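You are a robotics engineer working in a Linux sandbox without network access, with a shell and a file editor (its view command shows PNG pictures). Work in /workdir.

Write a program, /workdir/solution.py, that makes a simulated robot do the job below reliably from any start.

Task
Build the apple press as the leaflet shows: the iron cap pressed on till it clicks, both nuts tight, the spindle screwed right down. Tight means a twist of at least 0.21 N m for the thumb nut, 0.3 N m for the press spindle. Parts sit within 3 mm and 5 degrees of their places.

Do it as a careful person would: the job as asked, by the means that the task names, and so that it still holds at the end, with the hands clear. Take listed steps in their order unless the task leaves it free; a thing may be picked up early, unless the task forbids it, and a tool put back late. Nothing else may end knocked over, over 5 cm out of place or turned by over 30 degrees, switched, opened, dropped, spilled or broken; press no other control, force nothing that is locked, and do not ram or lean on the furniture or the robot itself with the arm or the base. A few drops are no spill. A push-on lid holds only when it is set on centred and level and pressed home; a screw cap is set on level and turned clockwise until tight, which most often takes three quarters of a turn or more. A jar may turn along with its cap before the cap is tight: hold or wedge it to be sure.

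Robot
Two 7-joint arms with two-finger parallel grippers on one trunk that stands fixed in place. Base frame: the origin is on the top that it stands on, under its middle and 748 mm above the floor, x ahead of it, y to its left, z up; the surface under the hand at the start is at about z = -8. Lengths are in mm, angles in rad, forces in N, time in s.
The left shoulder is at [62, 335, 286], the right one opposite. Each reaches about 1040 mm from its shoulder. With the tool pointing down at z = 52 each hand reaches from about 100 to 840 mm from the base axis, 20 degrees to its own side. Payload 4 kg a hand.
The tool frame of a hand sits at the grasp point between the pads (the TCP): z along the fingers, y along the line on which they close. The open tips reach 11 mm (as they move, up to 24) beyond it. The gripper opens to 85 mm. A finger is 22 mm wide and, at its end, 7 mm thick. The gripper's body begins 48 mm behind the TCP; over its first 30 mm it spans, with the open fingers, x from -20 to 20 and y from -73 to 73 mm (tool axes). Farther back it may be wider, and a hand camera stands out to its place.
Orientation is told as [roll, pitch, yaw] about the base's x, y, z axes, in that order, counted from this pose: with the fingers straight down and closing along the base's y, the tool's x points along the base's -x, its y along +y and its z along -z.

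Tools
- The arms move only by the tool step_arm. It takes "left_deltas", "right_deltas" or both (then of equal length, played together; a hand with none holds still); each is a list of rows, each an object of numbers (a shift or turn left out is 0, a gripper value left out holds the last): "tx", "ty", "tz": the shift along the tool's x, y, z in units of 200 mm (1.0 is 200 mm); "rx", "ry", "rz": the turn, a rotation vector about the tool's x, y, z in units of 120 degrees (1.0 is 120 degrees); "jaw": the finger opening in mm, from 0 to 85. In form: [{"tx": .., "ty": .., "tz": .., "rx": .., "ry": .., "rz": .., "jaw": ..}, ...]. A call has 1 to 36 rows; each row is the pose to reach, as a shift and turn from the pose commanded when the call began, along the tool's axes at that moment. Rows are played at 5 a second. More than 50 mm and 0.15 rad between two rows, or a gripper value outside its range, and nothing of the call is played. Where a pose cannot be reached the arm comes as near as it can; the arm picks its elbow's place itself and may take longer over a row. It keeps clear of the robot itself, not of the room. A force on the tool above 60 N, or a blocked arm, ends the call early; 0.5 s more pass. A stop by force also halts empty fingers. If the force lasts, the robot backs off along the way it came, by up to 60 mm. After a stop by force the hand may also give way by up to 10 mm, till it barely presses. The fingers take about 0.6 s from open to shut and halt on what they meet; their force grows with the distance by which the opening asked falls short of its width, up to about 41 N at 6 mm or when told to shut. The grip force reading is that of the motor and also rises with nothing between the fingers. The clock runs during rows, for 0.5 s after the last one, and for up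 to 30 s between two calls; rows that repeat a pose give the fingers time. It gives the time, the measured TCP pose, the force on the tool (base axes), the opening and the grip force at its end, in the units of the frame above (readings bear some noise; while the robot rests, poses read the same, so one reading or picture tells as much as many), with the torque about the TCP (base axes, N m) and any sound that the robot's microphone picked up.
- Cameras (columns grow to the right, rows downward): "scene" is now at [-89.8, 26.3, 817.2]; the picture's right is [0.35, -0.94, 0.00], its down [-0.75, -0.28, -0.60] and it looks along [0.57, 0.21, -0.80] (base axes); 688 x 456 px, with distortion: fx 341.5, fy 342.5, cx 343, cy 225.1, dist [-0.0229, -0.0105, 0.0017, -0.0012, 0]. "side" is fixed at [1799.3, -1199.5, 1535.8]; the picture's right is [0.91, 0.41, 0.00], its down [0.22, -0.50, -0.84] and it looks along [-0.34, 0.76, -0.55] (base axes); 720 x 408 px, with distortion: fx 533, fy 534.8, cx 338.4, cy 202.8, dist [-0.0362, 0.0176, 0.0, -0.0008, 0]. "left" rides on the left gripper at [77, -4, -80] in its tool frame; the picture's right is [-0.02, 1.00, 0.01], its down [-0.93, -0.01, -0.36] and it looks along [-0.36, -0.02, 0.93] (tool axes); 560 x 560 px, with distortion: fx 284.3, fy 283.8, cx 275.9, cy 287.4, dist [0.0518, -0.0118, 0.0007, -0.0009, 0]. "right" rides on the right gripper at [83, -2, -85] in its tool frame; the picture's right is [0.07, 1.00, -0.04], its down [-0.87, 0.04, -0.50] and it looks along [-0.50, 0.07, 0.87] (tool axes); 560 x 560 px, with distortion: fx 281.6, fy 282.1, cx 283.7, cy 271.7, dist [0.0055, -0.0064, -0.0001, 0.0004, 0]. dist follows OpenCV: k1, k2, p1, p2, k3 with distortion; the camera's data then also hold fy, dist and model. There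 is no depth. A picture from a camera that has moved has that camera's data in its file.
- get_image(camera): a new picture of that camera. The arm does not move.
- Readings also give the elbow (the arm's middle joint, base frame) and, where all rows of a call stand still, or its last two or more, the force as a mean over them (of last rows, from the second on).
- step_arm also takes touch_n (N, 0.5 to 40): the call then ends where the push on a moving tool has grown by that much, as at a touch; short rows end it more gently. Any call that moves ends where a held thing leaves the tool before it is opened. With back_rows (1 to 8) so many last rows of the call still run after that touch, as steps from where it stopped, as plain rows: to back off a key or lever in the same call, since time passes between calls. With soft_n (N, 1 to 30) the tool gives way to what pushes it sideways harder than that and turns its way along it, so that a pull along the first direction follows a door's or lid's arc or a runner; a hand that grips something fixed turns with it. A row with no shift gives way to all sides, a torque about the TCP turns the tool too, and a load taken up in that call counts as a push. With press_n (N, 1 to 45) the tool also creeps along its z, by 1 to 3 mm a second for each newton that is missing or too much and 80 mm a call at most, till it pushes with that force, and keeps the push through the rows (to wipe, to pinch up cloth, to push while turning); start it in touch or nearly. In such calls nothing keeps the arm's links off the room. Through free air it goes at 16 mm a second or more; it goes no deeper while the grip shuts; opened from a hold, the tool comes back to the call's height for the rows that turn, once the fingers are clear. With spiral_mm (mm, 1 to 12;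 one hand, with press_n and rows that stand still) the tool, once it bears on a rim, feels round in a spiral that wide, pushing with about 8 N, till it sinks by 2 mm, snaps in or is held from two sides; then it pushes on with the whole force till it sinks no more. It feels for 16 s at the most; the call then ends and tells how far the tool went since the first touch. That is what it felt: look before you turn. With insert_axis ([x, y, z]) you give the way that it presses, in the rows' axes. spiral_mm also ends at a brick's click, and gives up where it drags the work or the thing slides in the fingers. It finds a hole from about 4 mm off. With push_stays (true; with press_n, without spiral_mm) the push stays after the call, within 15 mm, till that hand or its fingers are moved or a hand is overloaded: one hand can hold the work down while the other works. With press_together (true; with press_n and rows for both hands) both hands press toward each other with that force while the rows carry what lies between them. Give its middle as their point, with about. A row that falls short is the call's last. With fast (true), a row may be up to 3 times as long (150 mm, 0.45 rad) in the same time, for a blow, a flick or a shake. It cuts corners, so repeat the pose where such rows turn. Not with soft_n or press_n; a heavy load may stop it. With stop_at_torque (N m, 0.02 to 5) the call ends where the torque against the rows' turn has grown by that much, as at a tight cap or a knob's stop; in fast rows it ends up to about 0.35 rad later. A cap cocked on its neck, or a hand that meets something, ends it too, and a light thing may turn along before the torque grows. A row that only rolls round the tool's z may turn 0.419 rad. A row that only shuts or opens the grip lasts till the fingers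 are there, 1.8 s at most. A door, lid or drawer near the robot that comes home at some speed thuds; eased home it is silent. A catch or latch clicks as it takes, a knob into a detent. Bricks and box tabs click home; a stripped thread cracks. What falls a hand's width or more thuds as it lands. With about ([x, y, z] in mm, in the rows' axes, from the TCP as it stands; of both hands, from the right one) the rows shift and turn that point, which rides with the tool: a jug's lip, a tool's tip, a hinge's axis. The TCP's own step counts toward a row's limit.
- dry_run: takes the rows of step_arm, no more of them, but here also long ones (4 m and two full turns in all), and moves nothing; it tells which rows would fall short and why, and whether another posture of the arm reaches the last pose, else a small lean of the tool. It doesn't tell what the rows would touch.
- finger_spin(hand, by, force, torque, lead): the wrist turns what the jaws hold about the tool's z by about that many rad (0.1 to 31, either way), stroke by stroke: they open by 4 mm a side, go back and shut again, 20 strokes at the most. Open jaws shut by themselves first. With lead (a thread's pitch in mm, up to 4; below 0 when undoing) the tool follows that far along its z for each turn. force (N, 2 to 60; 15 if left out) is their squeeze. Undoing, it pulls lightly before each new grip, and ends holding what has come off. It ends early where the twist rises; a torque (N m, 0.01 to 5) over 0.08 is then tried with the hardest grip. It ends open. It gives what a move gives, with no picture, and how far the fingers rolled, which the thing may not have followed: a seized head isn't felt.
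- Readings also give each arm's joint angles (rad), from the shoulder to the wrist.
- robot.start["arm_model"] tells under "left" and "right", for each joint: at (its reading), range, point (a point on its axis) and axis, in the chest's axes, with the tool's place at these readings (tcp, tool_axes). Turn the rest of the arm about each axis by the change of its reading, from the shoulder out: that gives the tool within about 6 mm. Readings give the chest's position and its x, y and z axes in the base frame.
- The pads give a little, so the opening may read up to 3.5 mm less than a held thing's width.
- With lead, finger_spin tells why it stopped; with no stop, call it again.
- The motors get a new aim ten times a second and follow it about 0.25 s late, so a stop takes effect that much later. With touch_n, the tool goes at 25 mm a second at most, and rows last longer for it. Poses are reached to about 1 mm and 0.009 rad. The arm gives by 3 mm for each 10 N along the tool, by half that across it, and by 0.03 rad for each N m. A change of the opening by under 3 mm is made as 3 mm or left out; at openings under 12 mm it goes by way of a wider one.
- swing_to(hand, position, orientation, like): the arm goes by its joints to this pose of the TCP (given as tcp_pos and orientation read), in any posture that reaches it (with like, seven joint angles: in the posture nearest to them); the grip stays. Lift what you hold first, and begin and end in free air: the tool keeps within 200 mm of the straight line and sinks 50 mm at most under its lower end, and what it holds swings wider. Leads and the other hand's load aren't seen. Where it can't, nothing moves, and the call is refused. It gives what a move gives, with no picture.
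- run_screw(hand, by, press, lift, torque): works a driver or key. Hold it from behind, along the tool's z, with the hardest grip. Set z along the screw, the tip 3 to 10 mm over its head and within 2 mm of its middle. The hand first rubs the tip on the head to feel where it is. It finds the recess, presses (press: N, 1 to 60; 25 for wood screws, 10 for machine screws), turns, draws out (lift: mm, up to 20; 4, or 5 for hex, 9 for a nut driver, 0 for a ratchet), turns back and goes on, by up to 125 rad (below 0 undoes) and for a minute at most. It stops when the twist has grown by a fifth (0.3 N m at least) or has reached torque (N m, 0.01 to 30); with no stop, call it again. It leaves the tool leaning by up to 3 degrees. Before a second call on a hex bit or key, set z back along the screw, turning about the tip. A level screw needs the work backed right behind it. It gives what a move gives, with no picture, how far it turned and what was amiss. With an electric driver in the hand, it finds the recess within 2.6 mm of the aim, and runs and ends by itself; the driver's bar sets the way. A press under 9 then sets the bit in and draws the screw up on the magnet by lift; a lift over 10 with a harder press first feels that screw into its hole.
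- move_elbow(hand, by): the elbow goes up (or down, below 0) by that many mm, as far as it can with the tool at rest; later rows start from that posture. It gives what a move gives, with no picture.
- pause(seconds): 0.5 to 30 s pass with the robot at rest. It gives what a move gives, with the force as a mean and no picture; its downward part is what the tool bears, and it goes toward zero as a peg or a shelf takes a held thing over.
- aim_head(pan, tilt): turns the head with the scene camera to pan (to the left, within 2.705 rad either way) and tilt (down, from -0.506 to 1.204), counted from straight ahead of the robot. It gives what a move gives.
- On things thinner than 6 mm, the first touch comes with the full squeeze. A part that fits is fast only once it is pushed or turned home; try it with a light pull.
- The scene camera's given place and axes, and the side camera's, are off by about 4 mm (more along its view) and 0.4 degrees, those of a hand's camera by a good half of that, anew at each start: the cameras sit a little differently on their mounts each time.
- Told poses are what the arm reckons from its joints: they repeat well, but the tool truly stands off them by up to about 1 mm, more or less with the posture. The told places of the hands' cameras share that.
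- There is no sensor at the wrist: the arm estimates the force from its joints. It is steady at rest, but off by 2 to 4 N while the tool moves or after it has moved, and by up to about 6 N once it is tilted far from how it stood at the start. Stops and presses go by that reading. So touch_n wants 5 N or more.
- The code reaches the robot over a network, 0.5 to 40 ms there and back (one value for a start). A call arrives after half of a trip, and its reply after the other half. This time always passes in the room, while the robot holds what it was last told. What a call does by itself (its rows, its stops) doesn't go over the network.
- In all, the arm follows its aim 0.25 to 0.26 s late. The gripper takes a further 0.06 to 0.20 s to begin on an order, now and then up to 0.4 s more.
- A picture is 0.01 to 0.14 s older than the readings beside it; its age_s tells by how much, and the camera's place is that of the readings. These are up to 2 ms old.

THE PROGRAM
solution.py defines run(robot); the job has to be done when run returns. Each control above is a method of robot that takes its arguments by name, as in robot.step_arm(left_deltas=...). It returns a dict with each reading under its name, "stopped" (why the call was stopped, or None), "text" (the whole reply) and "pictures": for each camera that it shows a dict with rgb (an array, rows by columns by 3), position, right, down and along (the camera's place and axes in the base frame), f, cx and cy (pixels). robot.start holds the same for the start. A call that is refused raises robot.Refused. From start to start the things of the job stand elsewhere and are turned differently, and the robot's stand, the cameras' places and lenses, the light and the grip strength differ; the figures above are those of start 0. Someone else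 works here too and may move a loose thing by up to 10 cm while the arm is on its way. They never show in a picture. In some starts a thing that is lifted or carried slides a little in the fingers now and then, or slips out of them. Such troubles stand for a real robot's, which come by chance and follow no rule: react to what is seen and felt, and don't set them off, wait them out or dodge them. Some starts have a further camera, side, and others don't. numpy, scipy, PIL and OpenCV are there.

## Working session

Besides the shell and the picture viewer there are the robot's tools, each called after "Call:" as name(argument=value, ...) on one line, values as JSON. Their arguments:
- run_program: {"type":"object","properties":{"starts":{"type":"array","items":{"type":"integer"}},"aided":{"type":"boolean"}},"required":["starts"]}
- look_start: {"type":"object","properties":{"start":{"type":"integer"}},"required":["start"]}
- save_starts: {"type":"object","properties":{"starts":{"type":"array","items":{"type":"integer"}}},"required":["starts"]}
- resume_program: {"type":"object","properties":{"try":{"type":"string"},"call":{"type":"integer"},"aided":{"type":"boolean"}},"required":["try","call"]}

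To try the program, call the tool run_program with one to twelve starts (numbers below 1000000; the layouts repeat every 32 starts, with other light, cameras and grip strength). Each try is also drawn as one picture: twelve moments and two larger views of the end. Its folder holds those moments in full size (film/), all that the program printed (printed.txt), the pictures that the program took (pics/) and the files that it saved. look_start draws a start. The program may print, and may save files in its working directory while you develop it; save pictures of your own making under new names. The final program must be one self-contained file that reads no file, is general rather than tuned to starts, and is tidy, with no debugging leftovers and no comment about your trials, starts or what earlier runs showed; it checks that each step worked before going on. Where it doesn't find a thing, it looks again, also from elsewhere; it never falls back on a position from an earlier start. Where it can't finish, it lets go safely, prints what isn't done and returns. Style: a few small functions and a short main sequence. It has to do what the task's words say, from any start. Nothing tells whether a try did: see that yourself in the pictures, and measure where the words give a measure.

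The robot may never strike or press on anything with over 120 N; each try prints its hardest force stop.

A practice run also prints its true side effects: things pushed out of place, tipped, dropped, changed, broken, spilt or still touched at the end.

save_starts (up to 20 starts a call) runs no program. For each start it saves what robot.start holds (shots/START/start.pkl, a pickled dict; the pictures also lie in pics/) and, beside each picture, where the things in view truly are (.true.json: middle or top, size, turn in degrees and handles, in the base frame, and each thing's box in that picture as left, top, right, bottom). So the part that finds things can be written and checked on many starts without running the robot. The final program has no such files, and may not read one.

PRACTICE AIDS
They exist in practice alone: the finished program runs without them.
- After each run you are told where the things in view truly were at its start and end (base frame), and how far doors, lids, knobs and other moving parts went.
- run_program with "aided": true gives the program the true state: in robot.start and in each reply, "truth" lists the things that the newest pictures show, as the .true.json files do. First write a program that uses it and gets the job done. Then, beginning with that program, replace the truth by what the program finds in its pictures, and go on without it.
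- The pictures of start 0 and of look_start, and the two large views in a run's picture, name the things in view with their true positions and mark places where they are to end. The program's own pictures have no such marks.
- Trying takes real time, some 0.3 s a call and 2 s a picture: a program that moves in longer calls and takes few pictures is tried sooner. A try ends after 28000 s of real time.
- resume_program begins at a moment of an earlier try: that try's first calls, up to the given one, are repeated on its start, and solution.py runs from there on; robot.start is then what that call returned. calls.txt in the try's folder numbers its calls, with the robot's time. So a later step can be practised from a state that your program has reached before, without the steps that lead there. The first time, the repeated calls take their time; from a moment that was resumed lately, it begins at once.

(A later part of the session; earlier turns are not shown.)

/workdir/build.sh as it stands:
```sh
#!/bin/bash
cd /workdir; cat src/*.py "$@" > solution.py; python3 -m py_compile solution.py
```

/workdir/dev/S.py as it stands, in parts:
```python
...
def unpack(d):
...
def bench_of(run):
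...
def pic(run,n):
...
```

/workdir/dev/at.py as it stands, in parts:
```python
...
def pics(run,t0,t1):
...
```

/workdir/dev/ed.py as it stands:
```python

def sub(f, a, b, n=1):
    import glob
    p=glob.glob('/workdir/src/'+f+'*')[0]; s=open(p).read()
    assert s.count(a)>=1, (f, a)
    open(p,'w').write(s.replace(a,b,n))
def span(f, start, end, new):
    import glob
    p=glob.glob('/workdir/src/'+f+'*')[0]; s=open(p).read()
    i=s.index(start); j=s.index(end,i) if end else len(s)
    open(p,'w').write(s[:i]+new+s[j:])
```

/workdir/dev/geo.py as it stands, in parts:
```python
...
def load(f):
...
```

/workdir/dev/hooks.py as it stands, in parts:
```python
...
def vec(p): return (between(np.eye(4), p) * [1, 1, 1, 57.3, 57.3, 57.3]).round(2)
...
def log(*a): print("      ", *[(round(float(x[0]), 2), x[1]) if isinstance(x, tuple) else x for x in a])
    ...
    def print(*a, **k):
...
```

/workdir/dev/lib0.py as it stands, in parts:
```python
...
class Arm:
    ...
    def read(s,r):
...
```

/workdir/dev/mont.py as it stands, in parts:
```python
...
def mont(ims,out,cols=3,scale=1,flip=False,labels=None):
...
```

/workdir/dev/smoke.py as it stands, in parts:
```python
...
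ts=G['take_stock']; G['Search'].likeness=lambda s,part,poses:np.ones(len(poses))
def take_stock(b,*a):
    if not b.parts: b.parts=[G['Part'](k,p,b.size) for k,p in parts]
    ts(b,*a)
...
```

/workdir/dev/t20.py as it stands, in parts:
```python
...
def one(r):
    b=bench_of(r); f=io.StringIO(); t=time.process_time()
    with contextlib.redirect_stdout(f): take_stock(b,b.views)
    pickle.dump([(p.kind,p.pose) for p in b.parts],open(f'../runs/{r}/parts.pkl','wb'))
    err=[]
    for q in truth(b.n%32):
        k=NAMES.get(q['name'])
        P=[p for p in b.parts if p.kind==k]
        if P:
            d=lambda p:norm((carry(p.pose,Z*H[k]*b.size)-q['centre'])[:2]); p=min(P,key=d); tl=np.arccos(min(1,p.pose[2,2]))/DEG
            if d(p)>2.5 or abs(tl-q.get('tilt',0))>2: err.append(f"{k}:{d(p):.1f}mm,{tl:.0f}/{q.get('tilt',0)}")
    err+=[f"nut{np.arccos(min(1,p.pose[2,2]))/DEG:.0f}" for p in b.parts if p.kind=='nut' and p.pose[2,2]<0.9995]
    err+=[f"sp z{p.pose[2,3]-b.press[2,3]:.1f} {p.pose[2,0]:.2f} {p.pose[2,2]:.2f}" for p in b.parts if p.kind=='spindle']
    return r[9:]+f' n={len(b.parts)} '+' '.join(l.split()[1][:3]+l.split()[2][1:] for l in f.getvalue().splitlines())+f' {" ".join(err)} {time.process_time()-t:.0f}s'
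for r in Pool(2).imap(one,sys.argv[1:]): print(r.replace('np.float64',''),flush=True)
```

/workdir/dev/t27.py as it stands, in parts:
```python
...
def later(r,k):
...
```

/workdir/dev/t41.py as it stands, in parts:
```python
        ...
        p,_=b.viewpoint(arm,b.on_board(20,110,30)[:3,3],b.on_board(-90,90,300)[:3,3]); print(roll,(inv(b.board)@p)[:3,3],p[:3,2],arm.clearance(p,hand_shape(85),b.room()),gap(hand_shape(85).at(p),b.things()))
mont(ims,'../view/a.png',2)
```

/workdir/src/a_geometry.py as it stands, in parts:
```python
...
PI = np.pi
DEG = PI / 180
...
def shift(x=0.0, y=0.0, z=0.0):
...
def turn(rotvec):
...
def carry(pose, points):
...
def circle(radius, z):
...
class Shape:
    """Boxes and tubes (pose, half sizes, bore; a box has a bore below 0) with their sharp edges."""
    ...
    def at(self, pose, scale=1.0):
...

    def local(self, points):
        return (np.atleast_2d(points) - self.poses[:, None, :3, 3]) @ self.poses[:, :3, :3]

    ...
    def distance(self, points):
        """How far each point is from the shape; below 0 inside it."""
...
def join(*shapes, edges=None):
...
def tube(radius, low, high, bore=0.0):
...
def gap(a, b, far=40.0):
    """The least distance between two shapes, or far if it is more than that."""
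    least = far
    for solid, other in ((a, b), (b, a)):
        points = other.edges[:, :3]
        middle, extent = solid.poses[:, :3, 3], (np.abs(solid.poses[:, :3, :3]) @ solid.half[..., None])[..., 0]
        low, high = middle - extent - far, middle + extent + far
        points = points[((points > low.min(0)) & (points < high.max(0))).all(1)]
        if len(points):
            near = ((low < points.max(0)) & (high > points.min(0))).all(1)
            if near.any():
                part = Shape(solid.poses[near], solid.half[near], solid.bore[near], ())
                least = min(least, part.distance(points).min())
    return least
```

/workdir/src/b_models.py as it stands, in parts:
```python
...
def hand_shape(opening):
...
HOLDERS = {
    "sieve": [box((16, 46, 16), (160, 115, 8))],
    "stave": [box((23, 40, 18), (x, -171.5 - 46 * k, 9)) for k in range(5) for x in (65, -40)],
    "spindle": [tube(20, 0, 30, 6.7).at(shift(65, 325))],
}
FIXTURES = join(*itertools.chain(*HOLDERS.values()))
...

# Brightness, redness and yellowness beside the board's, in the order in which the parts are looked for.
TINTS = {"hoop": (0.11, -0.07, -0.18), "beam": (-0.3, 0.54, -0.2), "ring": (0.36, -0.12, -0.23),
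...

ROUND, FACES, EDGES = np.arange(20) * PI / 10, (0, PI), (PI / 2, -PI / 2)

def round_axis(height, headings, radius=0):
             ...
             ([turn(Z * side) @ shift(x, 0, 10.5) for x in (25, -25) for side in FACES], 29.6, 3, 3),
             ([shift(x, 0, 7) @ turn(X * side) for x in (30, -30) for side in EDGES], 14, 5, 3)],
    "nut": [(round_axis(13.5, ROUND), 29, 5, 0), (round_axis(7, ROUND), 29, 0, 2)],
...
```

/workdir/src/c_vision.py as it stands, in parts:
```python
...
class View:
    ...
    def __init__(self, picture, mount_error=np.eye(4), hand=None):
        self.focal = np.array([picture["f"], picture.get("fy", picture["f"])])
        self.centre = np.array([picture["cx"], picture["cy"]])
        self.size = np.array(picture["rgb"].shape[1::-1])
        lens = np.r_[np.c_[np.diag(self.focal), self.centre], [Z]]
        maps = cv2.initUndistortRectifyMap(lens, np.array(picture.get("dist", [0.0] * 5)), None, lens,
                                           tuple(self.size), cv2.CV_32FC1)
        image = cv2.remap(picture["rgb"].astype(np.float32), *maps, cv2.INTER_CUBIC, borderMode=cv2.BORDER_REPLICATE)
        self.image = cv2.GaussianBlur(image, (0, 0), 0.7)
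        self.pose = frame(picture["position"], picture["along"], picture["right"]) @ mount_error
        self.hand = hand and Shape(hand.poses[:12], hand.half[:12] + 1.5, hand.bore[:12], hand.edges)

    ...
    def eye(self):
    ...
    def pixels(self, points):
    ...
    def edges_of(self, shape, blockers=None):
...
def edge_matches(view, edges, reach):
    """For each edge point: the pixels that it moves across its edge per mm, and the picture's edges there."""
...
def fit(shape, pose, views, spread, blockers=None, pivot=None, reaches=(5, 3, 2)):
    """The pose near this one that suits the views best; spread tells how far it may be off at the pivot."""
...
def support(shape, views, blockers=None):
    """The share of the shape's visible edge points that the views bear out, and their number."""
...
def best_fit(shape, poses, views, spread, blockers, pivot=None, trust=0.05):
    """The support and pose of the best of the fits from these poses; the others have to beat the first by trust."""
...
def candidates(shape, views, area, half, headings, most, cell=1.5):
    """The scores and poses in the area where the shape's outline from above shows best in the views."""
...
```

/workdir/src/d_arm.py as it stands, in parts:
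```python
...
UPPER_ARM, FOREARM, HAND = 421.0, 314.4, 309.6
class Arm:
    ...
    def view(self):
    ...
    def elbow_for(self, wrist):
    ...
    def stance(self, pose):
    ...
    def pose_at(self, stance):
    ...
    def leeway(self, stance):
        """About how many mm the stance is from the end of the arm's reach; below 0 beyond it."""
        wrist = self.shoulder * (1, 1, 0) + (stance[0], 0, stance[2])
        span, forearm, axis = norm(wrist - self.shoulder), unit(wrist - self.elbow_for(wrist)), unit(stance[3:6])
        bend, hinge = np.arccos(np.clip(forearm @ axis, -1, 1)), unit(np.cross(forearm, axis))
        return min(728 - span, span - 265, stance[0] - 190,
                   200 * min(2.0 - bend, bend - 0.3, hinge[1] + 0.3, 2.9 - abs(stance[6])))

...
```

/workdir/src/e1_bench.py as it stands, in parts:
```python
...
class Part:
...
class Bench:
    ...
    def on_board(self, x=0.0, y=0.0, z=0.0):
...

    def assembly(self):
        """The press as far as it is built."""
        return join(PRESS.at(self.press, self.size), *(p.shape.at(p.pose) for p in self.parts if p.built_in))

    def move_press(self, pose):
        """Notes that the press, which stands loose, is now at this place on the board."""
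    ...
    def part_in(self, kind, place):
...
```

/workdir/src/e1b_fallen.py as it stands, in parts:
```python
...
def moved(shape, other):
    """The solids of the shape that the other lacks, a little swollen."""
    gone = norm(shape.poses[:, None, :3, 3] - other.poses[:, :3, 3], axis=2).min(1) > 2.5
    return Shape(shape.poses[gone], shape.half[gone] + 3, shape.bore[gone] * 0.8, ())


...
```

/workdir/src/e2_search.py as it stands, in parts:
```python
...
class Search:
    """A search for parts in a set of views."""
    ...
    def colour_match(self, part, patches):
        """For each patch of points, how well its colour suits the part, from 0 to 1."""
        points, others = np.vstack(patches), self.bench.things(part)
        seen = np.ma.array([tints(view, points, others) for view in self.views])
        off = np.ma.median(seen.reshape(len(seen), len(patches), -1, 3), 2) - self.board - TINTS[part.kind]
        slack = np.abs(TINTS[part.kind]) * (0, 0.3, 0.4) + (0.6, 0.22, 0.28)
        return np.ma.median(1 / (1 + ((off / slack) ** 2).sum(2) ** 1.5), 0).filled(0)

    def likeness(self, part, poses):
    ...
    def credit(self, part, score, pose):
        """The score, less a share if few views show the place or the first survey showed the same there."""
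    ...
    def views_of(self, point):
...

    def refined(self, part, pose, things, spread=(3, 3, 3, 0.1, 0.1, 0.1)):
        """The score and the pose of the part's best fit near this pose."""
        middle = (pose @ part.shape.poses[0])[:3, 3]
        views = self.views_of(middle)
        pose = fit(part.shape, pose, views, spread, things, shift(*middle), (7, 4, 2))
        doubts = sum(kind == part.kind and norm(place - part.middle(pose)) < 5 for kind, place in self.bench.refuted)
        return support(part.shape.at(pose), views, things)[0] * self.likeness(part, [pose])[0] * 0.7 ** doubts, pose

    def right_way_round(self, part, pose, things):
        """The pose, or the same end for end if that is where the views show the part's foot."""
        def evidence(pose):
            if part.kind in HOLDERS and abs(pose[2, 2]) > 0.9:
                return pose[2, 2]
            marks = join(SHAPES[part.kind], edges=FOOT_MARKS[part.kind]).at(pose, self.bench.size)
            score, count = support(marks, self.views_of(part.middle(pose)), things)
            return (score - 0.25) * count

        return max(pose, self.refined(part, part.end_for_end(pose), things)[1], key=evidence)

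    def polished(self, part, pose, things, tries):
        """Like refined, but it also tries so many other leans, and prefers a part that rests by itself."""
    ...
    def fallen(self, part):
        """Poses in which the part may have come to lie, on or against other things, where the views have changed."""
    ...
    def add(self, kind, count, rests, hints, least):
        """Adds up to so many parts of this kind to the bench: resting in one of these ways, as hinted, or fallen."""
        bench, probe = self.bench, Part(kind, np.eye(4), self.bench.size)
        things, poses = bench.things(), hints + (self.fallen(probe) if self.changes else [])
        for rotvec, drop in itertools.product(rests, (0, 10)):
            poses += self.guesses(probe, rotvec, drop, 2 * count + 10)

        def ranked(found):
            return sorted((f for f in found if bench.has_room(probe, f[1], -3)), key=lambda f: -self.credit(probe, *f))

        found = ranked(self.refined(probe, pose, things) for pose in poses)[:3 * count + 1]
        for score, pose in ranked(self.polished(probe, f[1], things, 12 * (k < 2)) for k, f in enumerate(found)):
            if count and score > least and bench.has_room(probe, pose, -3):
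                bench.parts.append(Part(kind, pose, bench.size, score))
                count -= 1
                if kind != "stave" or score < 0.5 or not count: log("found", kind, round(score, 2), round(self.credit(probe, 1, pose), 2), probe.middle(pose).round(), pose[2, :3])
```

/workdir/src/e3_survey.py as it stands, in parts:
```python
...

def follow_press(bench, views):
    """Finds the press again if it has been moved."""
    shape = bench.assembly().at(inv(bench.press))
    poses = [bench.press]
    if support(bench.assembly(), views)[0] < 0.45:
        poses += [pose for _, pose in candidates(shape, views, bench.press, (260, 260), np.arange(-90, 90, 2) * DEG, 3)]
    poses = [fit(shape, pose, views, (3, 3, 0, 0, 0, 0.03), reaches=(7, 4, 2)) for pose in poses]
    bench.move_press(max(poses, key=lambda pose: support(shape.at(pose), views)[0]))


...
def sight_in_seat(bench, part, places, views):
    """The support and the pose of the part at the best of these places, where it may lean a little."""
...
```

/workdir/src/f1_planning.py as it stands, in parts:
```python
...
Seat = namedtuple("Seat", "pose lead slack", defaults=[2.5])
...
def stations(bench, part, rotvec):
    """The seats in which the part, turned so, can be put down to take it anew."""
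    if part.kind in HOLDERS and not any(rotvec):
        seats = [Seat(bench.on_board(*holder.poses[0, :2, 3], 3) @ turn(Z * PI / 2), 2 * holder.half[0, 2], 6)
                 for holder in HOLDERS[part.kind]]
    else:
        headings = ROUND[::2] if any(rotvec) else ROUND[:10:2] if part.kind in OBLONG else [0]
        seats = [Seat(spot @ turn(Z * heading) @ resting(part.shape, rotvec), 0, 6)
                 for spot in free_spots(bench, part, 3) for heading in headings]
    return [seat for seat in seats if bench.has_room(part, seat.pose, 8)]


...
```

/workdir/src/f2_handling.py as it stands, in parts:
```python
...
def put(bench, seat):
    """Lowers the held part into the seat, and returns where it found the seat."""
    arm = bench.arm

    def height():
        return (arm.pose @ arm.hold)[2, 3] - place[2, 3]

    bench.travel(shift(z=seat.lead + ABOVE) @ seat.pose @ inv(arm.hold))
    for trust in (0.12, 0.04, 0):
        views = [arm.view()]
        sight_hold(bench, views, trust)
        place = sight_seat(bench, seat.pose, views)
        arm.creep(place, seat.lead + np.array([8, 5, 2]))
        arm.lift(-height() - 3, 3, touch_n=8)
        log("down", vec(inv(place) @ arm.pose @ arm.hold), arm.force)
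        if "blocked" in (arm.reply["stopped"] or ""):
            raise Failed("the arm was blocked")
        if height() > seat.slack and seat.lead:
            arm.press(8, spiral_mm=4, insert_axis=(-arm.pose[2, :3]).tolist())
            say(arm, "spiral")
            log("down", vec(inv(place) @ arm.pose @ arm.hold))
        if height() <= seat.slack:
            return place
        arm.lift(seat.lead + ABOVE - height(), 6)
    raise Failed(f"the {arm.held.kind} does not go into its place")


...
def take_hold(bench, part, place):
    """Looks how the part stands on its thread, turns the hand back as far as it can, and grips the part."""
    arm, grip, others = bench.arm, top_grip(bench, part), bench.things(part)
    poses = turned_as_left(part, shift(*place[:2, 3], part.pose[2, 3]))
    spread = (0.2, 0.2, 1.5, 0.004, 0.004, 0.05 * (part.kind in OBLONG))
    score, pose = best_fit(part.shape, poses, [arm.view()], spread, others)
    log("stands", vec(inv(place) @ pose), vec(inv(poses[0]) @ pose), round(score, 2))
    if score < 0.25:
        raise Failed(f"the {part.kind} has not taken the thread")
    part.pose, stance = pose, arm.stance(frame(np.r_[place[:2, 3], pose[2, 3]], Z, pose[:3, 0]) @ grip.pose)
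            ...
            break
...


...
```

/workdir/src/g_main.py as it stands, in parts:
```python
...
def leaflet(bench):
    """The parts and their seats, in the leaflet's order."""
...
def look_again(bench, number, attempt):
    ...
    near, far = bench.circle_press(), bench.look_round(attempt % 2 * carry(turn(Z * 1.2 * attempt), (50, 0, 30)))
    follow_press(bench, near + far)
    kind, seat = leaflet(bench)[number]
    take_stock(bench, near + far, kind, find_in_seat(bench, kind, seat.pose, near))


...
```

```bash
cd /workdir/dev; python3 - <<'E'
from ed import *
span('b_','# Brightness, redness','ROUND, FACES','''# Brightness, redness and yellowness beside the board's, and how far they vary; in the order of the search.
TINTS = {"hoop": [(0.05, -0.05, -0.17), (0.6, 0.22, 0.33)], "beam": [(-0.36, 0.57, -0.19), (0.6, 0.45, 0.55)],
         "ring": [(0.36, -0.12, -0.23), (0.6, 0.22, 0.3)], "plunger": [(-0.03, 0.14, 0.18), (0.6, 0.28, 0.45)],
         "stave": [(-0.41, 0.21, 0.18), (0.6, 0.26, 0.5)], "cap": [(-0.75, -0.06, -0.23), (0.6, 0.22, 0.3)],
         "nut": [(-0.3, 0.15, 0.63), (0.6, 0.3, 0.62)], "spindle": [(0.06, -0.06, -0.18), (0.6, 0.22, 0.33)],
         "sieve": [(0.02, -0.06, -0.19), (0.6, 0.22, 0.33)]}

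''')
sub('e2_','''        off = np.ma.median(seen.reshape(len(seen), len(patches), -1, 3), 2) - self.board - TINTS[part.kind]
        slack = np.abs(TINTS[part.kind]) * (0, 0.3, 0.4) + (0.6, 0.22, 0.28)
''','''        tint, slack = TINTS[part.kind]
        off = np.ma.median(seen.reshape(len(seen), len(patches), -1, 3), 2) - self.board - tint
''')
sub('a_','''    def local(self, points):''','''    def swollen(self, by, solids=slice(None)):
        """The shape, or some of its solids, made thicker all round."""
        bore = np.where(self.bore > 0, (self.bore - by).clip(0), self.bore)
        return Shape(self.poses[solids], self.half[solids] + by, bore[solids], self.edges)

    def local(self, points):''')
sub('a_','''                part = Shape(solid.poses[near], solid.half[near], solid.bore[near], ())
                least = min(least, part.distance(points).min())
''','''                least = min(least, solid.swollen(0, near).distance(points).min())
''')
sub('c_','hand and Shape(hand.poses[:12], hand.half[:12] + 1.5, hand.bore[:12], hand.edges)','hand and hand.swollen(1.5, slice(12))')
sub('e1b','''    gone = norm(shape.poses[:, None, :3, 3] - other.poses[:, :3, 3], axis=2).min(1) > 2.5
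    return Shape(shape.poses[gone], shape.half[gone] + 3, shape.bore[gone] * 0.8, ())
''','''    return shape.swollen(3, norm(shape.poses[:, None, :3, 3] - other.poses[:, :3, 3], axis=2).min(1) > 2.5)
''')
span('e2_','    def refined(','    def right_way_round','''    def scored(self, part, pose, things):
        """How well the edges that the part shares with no other thing and its colour bear the pose out; and the pose."""
        edges = support(part.shape.at(pose), self.views_of((pose @ part.shape.poses[0])[:3, 3]), things.swollen(1.5))[0]
        doubts = sum(kind == part.kind and norm(place - part.middle(pose)) < 5 for kind, place in self.bench.refuted)
        return edges * self.likeness(part, [pose])[0] * 0.7 ** doubts, pose

    def refined(self, part, pose, things, spread=(3, 3, 3, 0.1, 0.1, 0.1)):
        """The score and the pose of the part's best fit near this pose."""
        middle = (pose @ part.shape.poses[0])[:3, 3]
        pose = fit(part.shape, pose, self.views_of(middle), spread, things, shift(*middle), (7, 4, 2))
        return self.scored(part, pose, things)

''')
span('e2_','        for score, pose in ranked(self.polished',None,'''        found = [self.polished(probe, pose, things, 12 * (k < 2)) for k, (_, pose) in enumerate(found)]
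        for _ in range(count):
            things = bench.things()
            found = ranked(self.scored(probe, pose, things) for _, pose in found)
            for score, pose in [f for f in found if f[0] > least][:1]:
                bench.parts.append(Part(kind, pose, bench.size, score))
                if kind != "stave" or score < 0.45 or _ == count - 1: log("found", kind, round(score, 2), round(self.credit(probe, 1, pose), 2), probe.middle(pose).round(), pose[2, :3], "next", max([round(self.scored(probe, f[1], bench.things())[0], 2) for f in ranked(found)], default=0))
''')
sub('e1_','''    def assembly(self):''','''    def holders(self, kind):
        """The poses in which a part of this kind stands in a holder."""
        return [self.on_board(*holder.poses[0, :2, 3]) @ turn(Z * PI / 2) for holder in HOLDERS.get(kind, ())]

    def assembly(self):''')
sub('e2_','hints + (self.fallen(probe)','hints + bench.holders(kind) + (self.fallen(probe)')
sub('f1_','''        seats = [Seat(bench.on_board(*holder.poses[0, :2, 3], 3) @ turn(Z * PI / 2), 2 * holder.half[0, 2], 6)
                 for holder in HOLDERS[part.kind]]
''','''        seats = [Seat(shift(z=3) @ pose, 2 * HOLDERS[part.kind][0].half[0, 2], 6) for pose in bench.holders(part.kind)]
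''')
span('e3_','def follow_press','def take_stock','''def followed(shape, pose, views, blockers=None):
    """Where a thing that stood at this pose stands now."""
    poses = [pose]
    if support(shape.at(pose), views, blockers)[0] < 0.45:
        headings = np.arange(-90, 90, 200 / norm(shape.edges[:, :2], axis=1).max()) * DEG
        poses += [found for _, found in candidates(shape, views, pose, np.abs(shape.edges[:, :2]).max(0) + 150, headings, 3)]
    poses = [fit(shape, pose, views, (3, 3, 0, 0, 0, 0.03), blockers, reaches=(7, 4, 2)) for pose in poses]
    return max(poses, key=lambda pose: support(shape.at(pose), views, blockers)[0])


''')
sub('g_','''    follow_press(bench, near + far)
''','''    bench.move_press(followed(bench.assembly().at(inv(bench.press)), bench.press, near + far))
    bench.board = followed(FIXTURES.at(np.eye(4), bench.size), bench.board, near + far, bench.assembly())
''')
s=open('t20.py').read()
s=s.replace("l.split()[1][:3]+l.split()[2][1:] for","l.split()[1][:3]+l.split()[2][1:]+'/'+l.split()[-1][1:] for")
open('t20.py','w').write(s)
E
cat > t44.py <<'E'
from S import *
for r,ks in (('028_start70',['',2,4,6]),('028_start67',['',2]),('028_start69',['',3]),('028_start60',[3])):
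    b=bench_of(r)
    for k in ks:
        d=pickle.load(open(f'../runs/{r}/survey{k}.pkl','rb')); V=[unpack(v) for v in d['views']]; b.press=d['press']; F=FIXTURES.at(np.eye(4),b.size); t=time.time()
        p=followed(F,b.board,V,b.assembly()); print(r,k,vec(inv(b.board)@p),support(F.at(b.board),V,b.assembly())[0].round(2),support(F.at(p),V,b.assembly())[0].round(2),round(time.time()-t),__import__("resource").getrusage(0).ru_maxrss // 1024)
E
python3 t44.py
```

```text
028_start70  [ 0.21 -0.11  0.    0.    0.    0.  ] 0.38 0.38 26 316
028_start70 2 [ -2.04 -21.88   0.     0.     0.     0.2 ] 0.18 0.51 24 326
028_start70 4 [ -5.05 -40.7    0.     0.     0.     0.3 ] 0.21 0.49 30 326
028_start70 6 [ -5.14 -41.24   0.     0.     0.     0.27] 0.19 0.4 27 326
028_start67  [-0.15 -0.13  0.    0.    0.    0.07] 0.39 0.4 29 343
028_start67 2 [ 0.03  0.34  0.    0.    0.   -0.02] 0.4 0.4 25 343
028_start69  [-0.09 -0.1   0.    0.    0.    0.03] 0.41 0.41 24 354
028_start69 3 [0.12 0.11 0.   0.   0.   0.  ] 0.52 0.52 0 354
028_start60 3 [-0.04 -0.39  0.    0.    0.   -0.04] 0.47 0.48 0 354
```

```bash
cd /workdir/dev; python3 - <<'E'
from ed import *
span('e3_','def followed','def take_stock','''def followed(shape, pose, views, least, blockers=None):
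    """Where a thing that stood at this pose stands now.  With less than the least support it is sought farther off."""
    poses, extent = [pose], np.abs(shape.edges[:, :2]).max(0)
    if support(shape.at(pose), views, blockers)[0] < least:
        headings = np.arange(-120, 121, 3) / extent.max()
        poses += [found for _, found in candidates(shape, views, pose, extent + 130, headings, 3)]
    poses = [fit(shape, pose, views, (3, 3, 0, 0, 0, 0.03), blockers, reaches=(7, 4, 2)) for pose in poses]
    return max(poses, key=lambda pose: support(shape.at(pose), views, blockers)[0])


''')
sub('g_','bench.press, near + far))','bench.press, near + far, 0.45))')
sub('g_','bench.board, near + far, bench','bench.board, near + far, 0.3, bench')
E
python3 t44.py; cat > t45.py <<'E'
from S import *
from at import pics
for r in ('028_start69','028_start58','028_start61'):
    s=open(f'../runs/{r}/printed.txt').read(); t=float(re.search(r'== plunger.*?\n *([\d.]+) at ',s,re.S)[1])
    f=pics(r,t-5,t)[-1][1]; d=pickle.load(open(f'../runs/{r}/survey.pkl','rb')); k='right' in f
    p=pic(r,f.split('/')[-1].split('_')[0]).pose@inv(d['errors'][k])@inv(d['mounts'][k]); w=carry(p,-HAND*Z); b=bench_of(r); L=b.arms[0]
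    e=L.elbow_for(carry(L.pose_at(np.r_[370,1.15,650,-Z,0]),-HAND*Z)); up=np.linspace(L.shoulder,e,40)
    print(r,f[-9:],p[:3,3].round(),w.round(),norm((w-L.shoulder)[:2]).round(),norm(up-w,axis=1).min().round(),hand_shape(43).at(p).distance(up).min().round(),e.round())
E
python3 t45.py
```

```text
028_start69 right.png [173. 225. 154.] [130. 273. 457.] 91.0 100.0 44.0 [ 85. 385. 703.]
028_start58 right.png [133.  97. 154.] [ 98.  63. 460.] 270.0 289.0 193.0 [ 85. 385. 703.]
028_start61 right.png [171. 278. 162.] [190. 257. 470.] 149.0 153.0 71.0 [ 85. 385. 702.]Traceback (most recent call last):
  File "/workdir/dev/t44.py", line 6, in <module>
    p=followed(F,b.board,V,b.assembly()); print(r,k,vec(inv(b.board)@p),support(F.at(b.board),V,b.assembly())[0].round(2),support(F.at(p),V,b.assembly())[0].round(2),round(time.time()-t),__import__("resource").getrusage(0).ru_maxrss // 1024)
  File "/workdir/src/e3_survey.py", line 53, in followed
    if support(shape.at(pose), views, blockers)[0] < least:
       ^^^^^^^^^^^^^^^^^^^^^^^^^^^^^^^^^^^^^^^^^^^^^^^^^^^
TypeError: '<' not supported between instances of 'float' and 'Shape'
```

```bash
cd /workdir/dev; sed -i 's/followed(F,b.board,V,b/followed(F,b.board,V,0.3,b/' t44.py; python3 t44.py; python3 - <<'E'
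from ed import *
sub('d_','''        """About how many mm the stance is from the end of the arm's reach; below 0 beyond it."""
''','''        """About how many mm the stance is from the end of the arm's reach or from the other arm; below 0 beyond."""
        apart = np.hypot(stance[0] * np.cos(stance[1]), stance[0] * np.sin(stance[1]) + 2 * self.shoulder[1])
''')
sub('d_','stance[0] - 190,','stance[0] - 190, apart - 145,')
sub('b_','''for side in EDGES], 14, 5, 3)],''','''for side in EDGES], 14, 5, 3),
             (round_axis(22, ROUND), 28, 4, 2)],''')
sub('f2_','''    score, pose = best_fit(part.shape, poses, [arm.view()], spread, others)
''','''    views = [arm.view()]
    pose = best_fit(part.shape, poses, views, spread, others)[1]
    score = sight_in_seat(bench, part, [pose], views)[0]
''')
E
cat > t46.py <<'E'
from t27 import *
from at import pics
r='028_start60'; b,V=later(r,2); part=b.part_in('nut',leaflet(b)[16][1].pose)
for t in (647.6,777.8,905.0):
    v=pic(r,pics(r,t-1,t+.1)[-1][1].split('/')[-1].split('_')[0]); place=leaflet(b)[16][1].pose
    for z in (7.7,):
        s,p=best_fit(part.shape,[shift(z=z)@place],[v],(0.2,0.2,1.5,0.004,0.004,0),b.things(part)); s2,p2=sight_in_seat(b,part,[p],[v]); print(round(s,2),vec(inv(place)@p),round(s2,2),vec(inv(place)@p2))
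    p=shift(z=6)@leaflet(b)[17][1].pose; print('  none',[sight_in_seat(b,part,[p],[w])[0].round(2) for w in [v]+V[:5]])
E
python3 t46.py; time python3 t20.py 028_start67 028_start70 028_start69 027_start108; python3 t15.py 028_start69 028_start70
```

```text
028_start70  [ 0.21 -0.11  0.    0.    0.    0.  ] 0.38 0.38 1 277
028_start70 2 [ -2.04 -21.88   0.     0.     0.     0.2 ] 0.18 0.51 8 325
028_start70 4 [ -5.05 -40.7    0.     0.     0.     0.3 ] 0.21 0.49 7 325
028_start70 6 [ -5.14 -41.25   0.     0.     0.     0.27] 0.19 0.4 7 325
028_start67  [-0.15 -0.13  0.    0.    0.    0.07] 0.39 0.4 1 332
028_start67 2 [ 0.03  0.34  0.    0.    0.   -0.02] 0.4 0.4 0 332
028_start69  [-0.09 -0.1   0.    0.    0.    0.03] 0.41 0.41 1 333
028_start69 3 [0.12 0.11 0.   0.   0.   0.  ] 0.52 0.52 0 333
028_start60 3 [-0.04 -0.39  0.    0.    0.   -0.04] 0.47 0.48 0 337
0.3 [ 0.23 -0.04  7.1   0.03  0.05 -0.  ] 0.69 [ 1.41 -0.09  6.64  0.12  0.6   0.  ]
  none [np.float64(0.0), np.float64(0.0), np.float64(0.12), np.float64(0.22), np.float64(0.0), np.float64(0.0)]
0.57 [ 0.84 -0.04  6.75  0.02  0.2  -0.  ] 0.69 [ 1.35  0.01  6.64  0.2   0.52 -0.  ]
  none [np.float64(0.0), np.float64(0.0), np.float64(0.12), np.float64(0.22), np.float64(0.0), np.float64(0.0)]
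0.69 [ 1.1  -0.04  6.77  0.02  0.28  0.  ] 0.7 [ 1.2   0.01  6.71  0.13  0.38 -0.  ]
  none [np.float64(0.0), np.float64(0.0), np.float64(0.12), np.float64(0.22), np.float64(0.0), np.float64(0.0)]
67 n=19 hoo.75/.15 bea.67/ rin.79/.1 plu.53/.22 sta.49/.25 cap.69/.29 nut.66/.57 nut.57/.16 spi.37/.27 sie.57/.24 sp z5.5 -0.06 0.08 118s
70 n=19 hoo.7/.17 bea.63/ rin.77/.11 plu.57/.14 sta.51/.29 cap.68/.12 nut.56/.45 nut.45/.14 spi.42/.14 sie.5/.19 sp z5.3 -0.06 0.08 121s
69 n=19 hoo.77/.23 bea.61/ rin.8/.09 plu.52/ sta.56/.21 cap.75/.18 nut.59/.55 nut.55/.19 spi.31/.25 sie.64/.18 sp z-6.0 -0.28 0.20 112s
108 n=19 hoo.65/.13 bea.55/ rin.67/.09 plu.4/.16 sta.44/.25 cap.56/.24 nut.6/.58 nut.58/.13 spi.3/ sie.42/.44 sp z-6.2 -0.06 0.26 116s
start69 siL riLc1 stR stR stR stR stR stR stR stR stR stR hoR plR3/15 caL beR15/15c4(6s) nuR nuR spR7/85c1 34s
start70 siL riLc1 stL stL stL stL stL stR stR stR stR stR hoR10/0 plL caL beR nuL nuL spL3/85c3 25s
real	3m59.653s
user	7m38.692s
sys	0m10.760s
```

```bash
cd /workdir/dev; cat > t47.py <<'E'
# per-edge support of one kind, drawn green/red
from S import *
ims=[]
for r in sys.argv[2:]:
    b=bench_of(r); b.parts=[Part(p[0],p[1],b.size) for p in b.saved]; s=Search(b,b.views); p=[p for p in b.parts if p.kind==sys.argv[1]][0]; c=p.middle()
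    for v in (s.views_of(c)*2)[:3]:
        uv=v.pixels(c); R=62*v.focal[0]/norm(v.eye-c); k=125/R
        im=cv2.warpAffine(np.uint8(v.image.clip(0,255))[:,:,::-1],np.array([[k,0,125-k*uv[0]],[0,k,125-k*uv[1]]]),(250,250),flags=cv2.INTER_CUBIC); ims.append(im.copy())
        E=v.edges_of(p.shape.at(p.pose),b.things(p))
        if len(E):
            sl,of,st=edge_matches(v,E,3); f=(st*np.exp(-.5*(of/np.hypot(.7,.5*norm(sl,axis=1))[:,None])**2)).max(1)
            for q,g in zip((v.pixels(E[:,:3])-uv)*k+125,f): cv2.circle(im,tuple(np.int32(q)),1,(0,int(255*g),int(255*(1-g))),-1)
        ims.append(im)
    print(r,s.likeness(p,[p.pose]),support(p.shape.at(p.pose),s.views_of(c),b.things(p)))
mont(ims,'../view/a.png',6)
E
python3 t47.py spindle 028_start69 028_start67 028_start63
```

```text
028_start69 [0.96] (np.float64(0.3201956750151659), 566)
028_start67 [0.94] (np.float64(0.3881006100465078), 657)
028_start63 [0.96] (np.float64(0.5111917013523274), 680)
```

View /workdir/view/a.png

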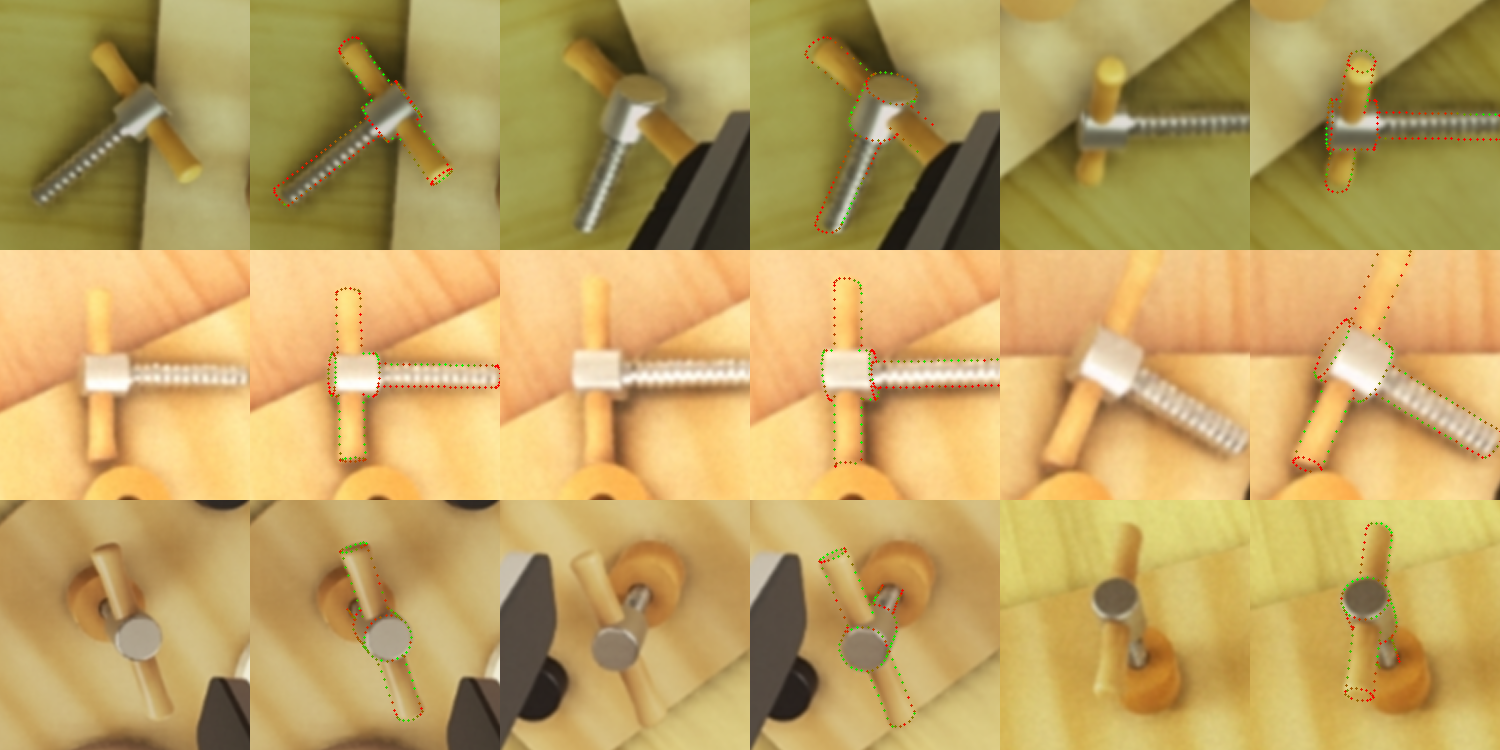

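```bash
cd /workdir/dev; cat > t48.py <<'E'
from S import *
C=[]
for r in [r.split('/')[2] for r in sorted(glob.glob('../runs/028*/survey.pkl'))]+['027_start108','027_start101','027_start107']:
    b=bench_of(r); b.parts=[Part(p[0],p[1],b.size) for p in b.saved]; s=Search(b,b.views); p=[p for p in b.parts if p.kind=='spindle'][0]
    V=s.views_of(p.middle())[:4]
    for v in V: del v.picture
    C.append((p.pose,b.size,V,b.things(p),p.middle()))
def ev(x):
    rs,rh,L,R,lo,hi,zh=x
    sh=join(tube(R,lo,hi),tube(rs,0,lo),tube(rh,-L,L).at(shift(z=zh)@turn(Y*PI/2))); o=[]
    for pose,size,V,th,m in C:
        s=sh.at(np.eye(4),size); q=fit(s,pose,V,(1,1,1,.03,.03,.03),th,shift(*m),(3,2)); o.append(support(s.at(q),V,th)[0])
    return np.mean(o)
x=np.array([5.6,6.15,43.2,10.8,64,85.5,76.2]); print(ev(x))
for k in range(7):
    D=(-1.2,-.8,-.4,0,.4,.8); e=[ev(x+np.eye(7)[k]*d) for d in D]; x[k]+=D[np.argmax(e)]; print(k,np.round(np.array(e)*100,1),x[k],flush=True)
E
time python3 t48.py
```

```text
0.42116251545334826
0 [43.4 43.7 43.2 42.1 40.7 39.5] 4.8
1 [40.3 41.8 43.4 43.7 42.1 39.7] 6.15
2 [43.4 43.7 43.9 43.7 43.6 43.1] 42.800000000000004
3 [42.1 42.9 43.7 43.9 42.7 40.4] 10.8
4 [42.5 43.1 43.7 43.9 43.6 43.2] 64.0
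5 [42.9 43.4 43.9 43.9 43.5 42.9] 85.1
6 [42.4 43.3 43.9 43.9 42.9 41.9] 76.2
real	0m28.288s
user	0m29.038s
sys	0m0.474s
```

```bash
cd /workdir/dev; python3 -c "
from ed import *
sub('b_','tube(5.6, 0, 64)','tube(5.1, 0, 64)')"; cd .. && ./build.sh dev/hooks.py dev/drops.py && cd dev && python3 smoke.py 028_start69 3 | tail -3 | cut -c1-150
```

```text
!! MISHAP 17 1 Failed('let fall') 389.0 ['']
The press is built.
SUMMARY [(3, 1, "the stave slipped out of the fingers')", 107.0)] [(54.0, 'FALL ring'), (166.0, 'FALL stave'), (301.0, 'heard a click'), (314.0, 'FALL
```

Call:
run_program(starts=[69,101,108,109,115,116,117,118,119,120,121,122])

```text
start 69: the program ran to its end; ended at 1957 s after 921 calls; force stops 0; side effects: none; picture: runs/029_start69/film.png
truly, at the start (base frame, mm): oak stave middle [732.0, -265.0, 58.0], turned -56.0 degrees; oak stave middle [720.0, -222.0, 58.0], turned -50.0 degrees; oak stave middle [692.0, -189.0, 58.0], turned -50.0 degrees; oak stave middle [664.0, -156.0, 58.0], turned -50.0 degrees; oak stave middle [621.0, -142.0, 58.0], turned -43.0 degrees; oak stave middle [684.0, -291.0, 58.0], turned -37.0 degrees; oak stave middle [640.0, -306.0, 58.0], turned 134.0 degrees; oak stave middle [597.0, -263.0, 58.0], turned -65.0 degrees; oak stave middle [572.0, -227.0, 58.0], turned -55.0 degrees; oak stave middle [562.0, -187.0, 58.0], turned -50.0 degrees; drain ring middle [419.0, 205.0, 9.0], turned 20.0 degrees; spout sieve middle [523.0, 113.0, 25.0], turned -63.0 degrees; basket hoop middle [287.0, 81.0, 12.0], turned -94.0 degrees; wooden plunger middle [181.0, 216.0, 56.0], turned -20.0 degrees; cross beam middle [820.0, -222.0, 15.0], turned 121.0 degrees; iron cap middle [439.0, 281.0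, 11.0], turned -81.0 degrees
truly, at the end (base frame, mm): oak stave middle [525.0, -9.0, 84.0], turned 130.0 degrees; oak stave middle [530.0, -68.0, 84.0], turned -122.0 degrees; oak stave middle [468.0, 5.0, 84.0], turned -158.0 degrees; oak stave middle [444.0, -15.0, 84.0], turned 58.0 degrees; oak stave middle [437.0, -45.0, 84.0], turned -86.0 degrees; oak stave middle [538.0, -38.0, 84.0], turned -86.0 degrees; oak stave middle [499.0, 8.0, 84.0], turned -14.0 degrees; oak stave middle [506.0, -88.0, 84.0], turned 23.0 degrees; oak stave middle [475.0, -90.0, 84.0], turned 166.0 degrees; oak stave middle [450.0, -73.0, 84.0], turned -50.0 degrees; drain ring middle [486.0, -41.0, 35.0], turned 92.0 degrees; spout sieve middle [550.0, 12.0, 51.0], turned 130.0 degrees; basket hoop middle [487.0, -41.0, 133.0], turned -128.0 degrees; wooden plunger middle [488.0, -42.0, 94.0], turned -7.0 degrees; cross beam middle [487.0, -41.0, 177.0], turned 130.0 degrees; iron cap middle [488.0, -42.0, 146.0], turned -81.0 degrees
                                                                                                                                                                                                                                                                                                                                                                                                                                                                                                                                                                                                                                                                                                                                                                                                                                                                                                                                                                                                                                                                                                                                                                                                                                                                                                                                                                                                         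                                                                                                                                                                                                                                                                                                                                                                                                                                                                                                                                                                                                                                                                                                                                                                                                                                                                    
SUMMARY [(13, 2, "the arm did not get there')", 827.0), (13, 3, "'it found no way there; nothing moved')", 991.2), (13, 4, "the arm did not get there')", 1184.0)] [(546.4, 'FALL hoop'), (651.3, 'FALL plunger'), (1501.4, 'heard: snap'), (1529.4, 'FALL beam'), (1766.7, 'FALL spindle')] cpu 675 real 4546 MB 324

start 101: the program ran to its end; ended at 1886 s after 862 calls; force stops 0; side effects: none; picture: runs/029_start101/film.png
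truly, at the start (base frame, mm): oak stave middle [732.0, -265.0, 58.0], turned -56.0 degrees; oak stave middle [720.0, -222.0, 58.0], turned -50.0 degrees; oak stave middle [692.0, -189.0, 58.0], turned -50.0 degrees; oak stave middle [664.0, -156.0, 58.0], turned -50.0 degrees; oak stave middle [621.0, -142.0, 58.0], turned -43.0 degrees; oak stave middle [684.0, -291.0, 58.0], turned -37.0 degrees; oak stave middle [640.0, -306.0, 58.0], turned 134.0 degrees; oak stave middle [597.0, -263.0, 58.0], turned -65.0 degrees; oak stave middle [572.0, -227.0, 58.0], turned -55.0 degrees; oak stave middle [562.0, -187.0, 58.0], turned -50.0 degrees; drain ring middle [419.0, 205.0, 9.0], turned 20.0 degrees; spout sieve middle [523.0, 113.0, 25.0], turned -63.0 degrees; basket hoop middle [287.0, 81.0, 12.0], turned -94.0 degrees; wooden plunger middle [181.0, 216.0, 56.0], turned -20.0 degrees; cross beam middle [820.0, -222.0, 15.0], turned 121.0 degrees; iron cap middle [439.0, 281.0, 11.0], turned -81.0 degrees
truly, at the end (base frame, mm): oak stave middle [537.0, -37.0, 84.0], turned -85.0 degrees; oak stave middle [468.0, 5.0, 84.0], turned -158.0 degrees; oak stave middle [506.0, -88.0, 84.0], turned 22.0 degrees; oak stave middle [445.0, -16.0, 84.0], turned -122.0 degrees; oak stave middle [437.0, -45.0, 84.0], turned 94.0 degrees; oak stave middle [499.0, 8.0, 84.0], turned 167.0 degrees; oak stave middle [530.0, -68.0, 84.0], turned -122.0 degrees; oak stave middle [526.0, -9.0, 84.0], turned 131.0 degrees; oak stave middle [475.0, -91.0, 84.0], turned 166.0 degrees; oak stave middle [449.0, -74.0, 84.0], turned 130.0 degrees; drain ring middle [488.0, -40.0, 35.0], turned -107.0 degrees; spout sieve middle [550.0, 11.0, 51.0], turned -50.0 degrees; basket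 hoop middle [488.0, -42.0, 133.0], turned 2.0 degrees; wooden plunger middle [488.0, -42.0, 94.0], turned 142.0 degrees; cross beam middle [486.0, -41.0, 177.0], turned 130.0 degrees; iron cap middle [488.0, -42.0, 146.0], turned -44.0 degrees
                                                                                                                                                                                                                                                                                                                                                                                                                                                                                                                                                                                                                                                                                                                                                                                                                                                                                                                                                                                                                                                                                                                                                                                                                                                                                                                                                                                                                                                                                                                                                                                                                                                                                                                                                                                                                                                                                                                                                                                                                                                                                                                                                                                           
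SUMMARY [(11, 1, 'the fingers met something beside the sta', 865.9), (12, 1, "the hoop does not go into its place')", 1200.1), (15, 1, "the beam does not show in the fingers')", 1440.9)] [(181.9, 'FALL sieve'), (440.1, 'FALL stave'), (673.3, 'stopped in row 7 (right hand): the held thing left'), (673.3, 'FALL stave'), (1408.5, 'heard: snap'), (1623.5, 'FALL nut')] cpu 803 real 4757 MB 322

start 108: the program ran to its end; ended at 1749 s after 832 calls; force stops 0; side effects: none; picture: runs/029_start108/film.png
truly, at the start (base frame, mm): oak stave middle [537.0, -189.0, 63.0], turned -96.0 degrees; oak stave middle [541.0, -145.0, 63.0], turned -96.0 degrees; oak stave middle [525.0, -88.0, 63.0], turned -112.0 degrees; oak stave middle [551.0, -57.0, 63.0], turned -96.0 degrees; oak stave middle [555.0, -13.0, 63.0], turned 84.0 degrees; oak stave middle [458.0, -160.0, 63.0], turned -79.0 degrees; oak stave middle [423.0, -141.0, 63.0], turned -102.0 degrees; oak stave middle [425.0, -96.0, 63.0], turned -95.0 degrees; oak stave middle [450.0, -46.0, 63.0], turned 80.0 degrees; oak stave middle [455.0, -2.0, 63.0], turned -96.0 degrees; drain ring middle [688.0, 371.0, 12.0], turned 112.0 degrees; spout sieve middle [689.0, 235.0, 28.0], turned -100.0 degrees; basket hoop middle [372.0, 387.0, 11.0], turned 116.0 degrees; wooden plunger middle [418.0, 572.0, 60.0], turned 167.0 degrees; cross beam middle [598.0, -263.0, 6.0], turned 172.0 degrees; iron cap middle [718.0, 509.0, 14.0], turned -26.0 degrees
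truly, at the end (base frame, mm): oak stave middle [562.0, 152.0, 89.0], turned 84.0 degrees; oak stave middle [521.0, 106.0, 89.0], turned 12.0 degrees; oak stave middle [489.0, 110.0, 89.0], turned -24.0 degrees; oak stave middle [500.0, 208.0, 89.0], turned -168.0 degrees; oak stave middle [472.0, 192.0, 89.0], turned -132.0 degrees; oak stave middle [549.0, 122.0, 89.0], turned 47.0 degrees; oak stave middle [556.0, 183.0, 89.0], turned -61.0 degrees; oak stave middle [532.0, 204.0, 89.0], turned -24.0 degrees; oak stave middle [466.0, 131.0, 89.0], turned 120.0 degrees; oak stave middle [459.0, 162.0, 89.0], turned 84.0 degrees; drain ring middle [512.0, 157.0, 39.0], turned -23.0 degrees; spout sieve middle [595.0, 148.0, 55.0], turned 84.0 degrees; basket hoop middle [511.0, 157.0, 139.0], turned 168.0 degrees; wooden plunger middle [512.0, 157.0, 99.0], turned 167.0 degrees; cross beam middle [598.0, -263.0, 6.0], turned 172.0 degrees; iron cap middle [512.0, 157.0, 153.0], turned -51.0 degrees
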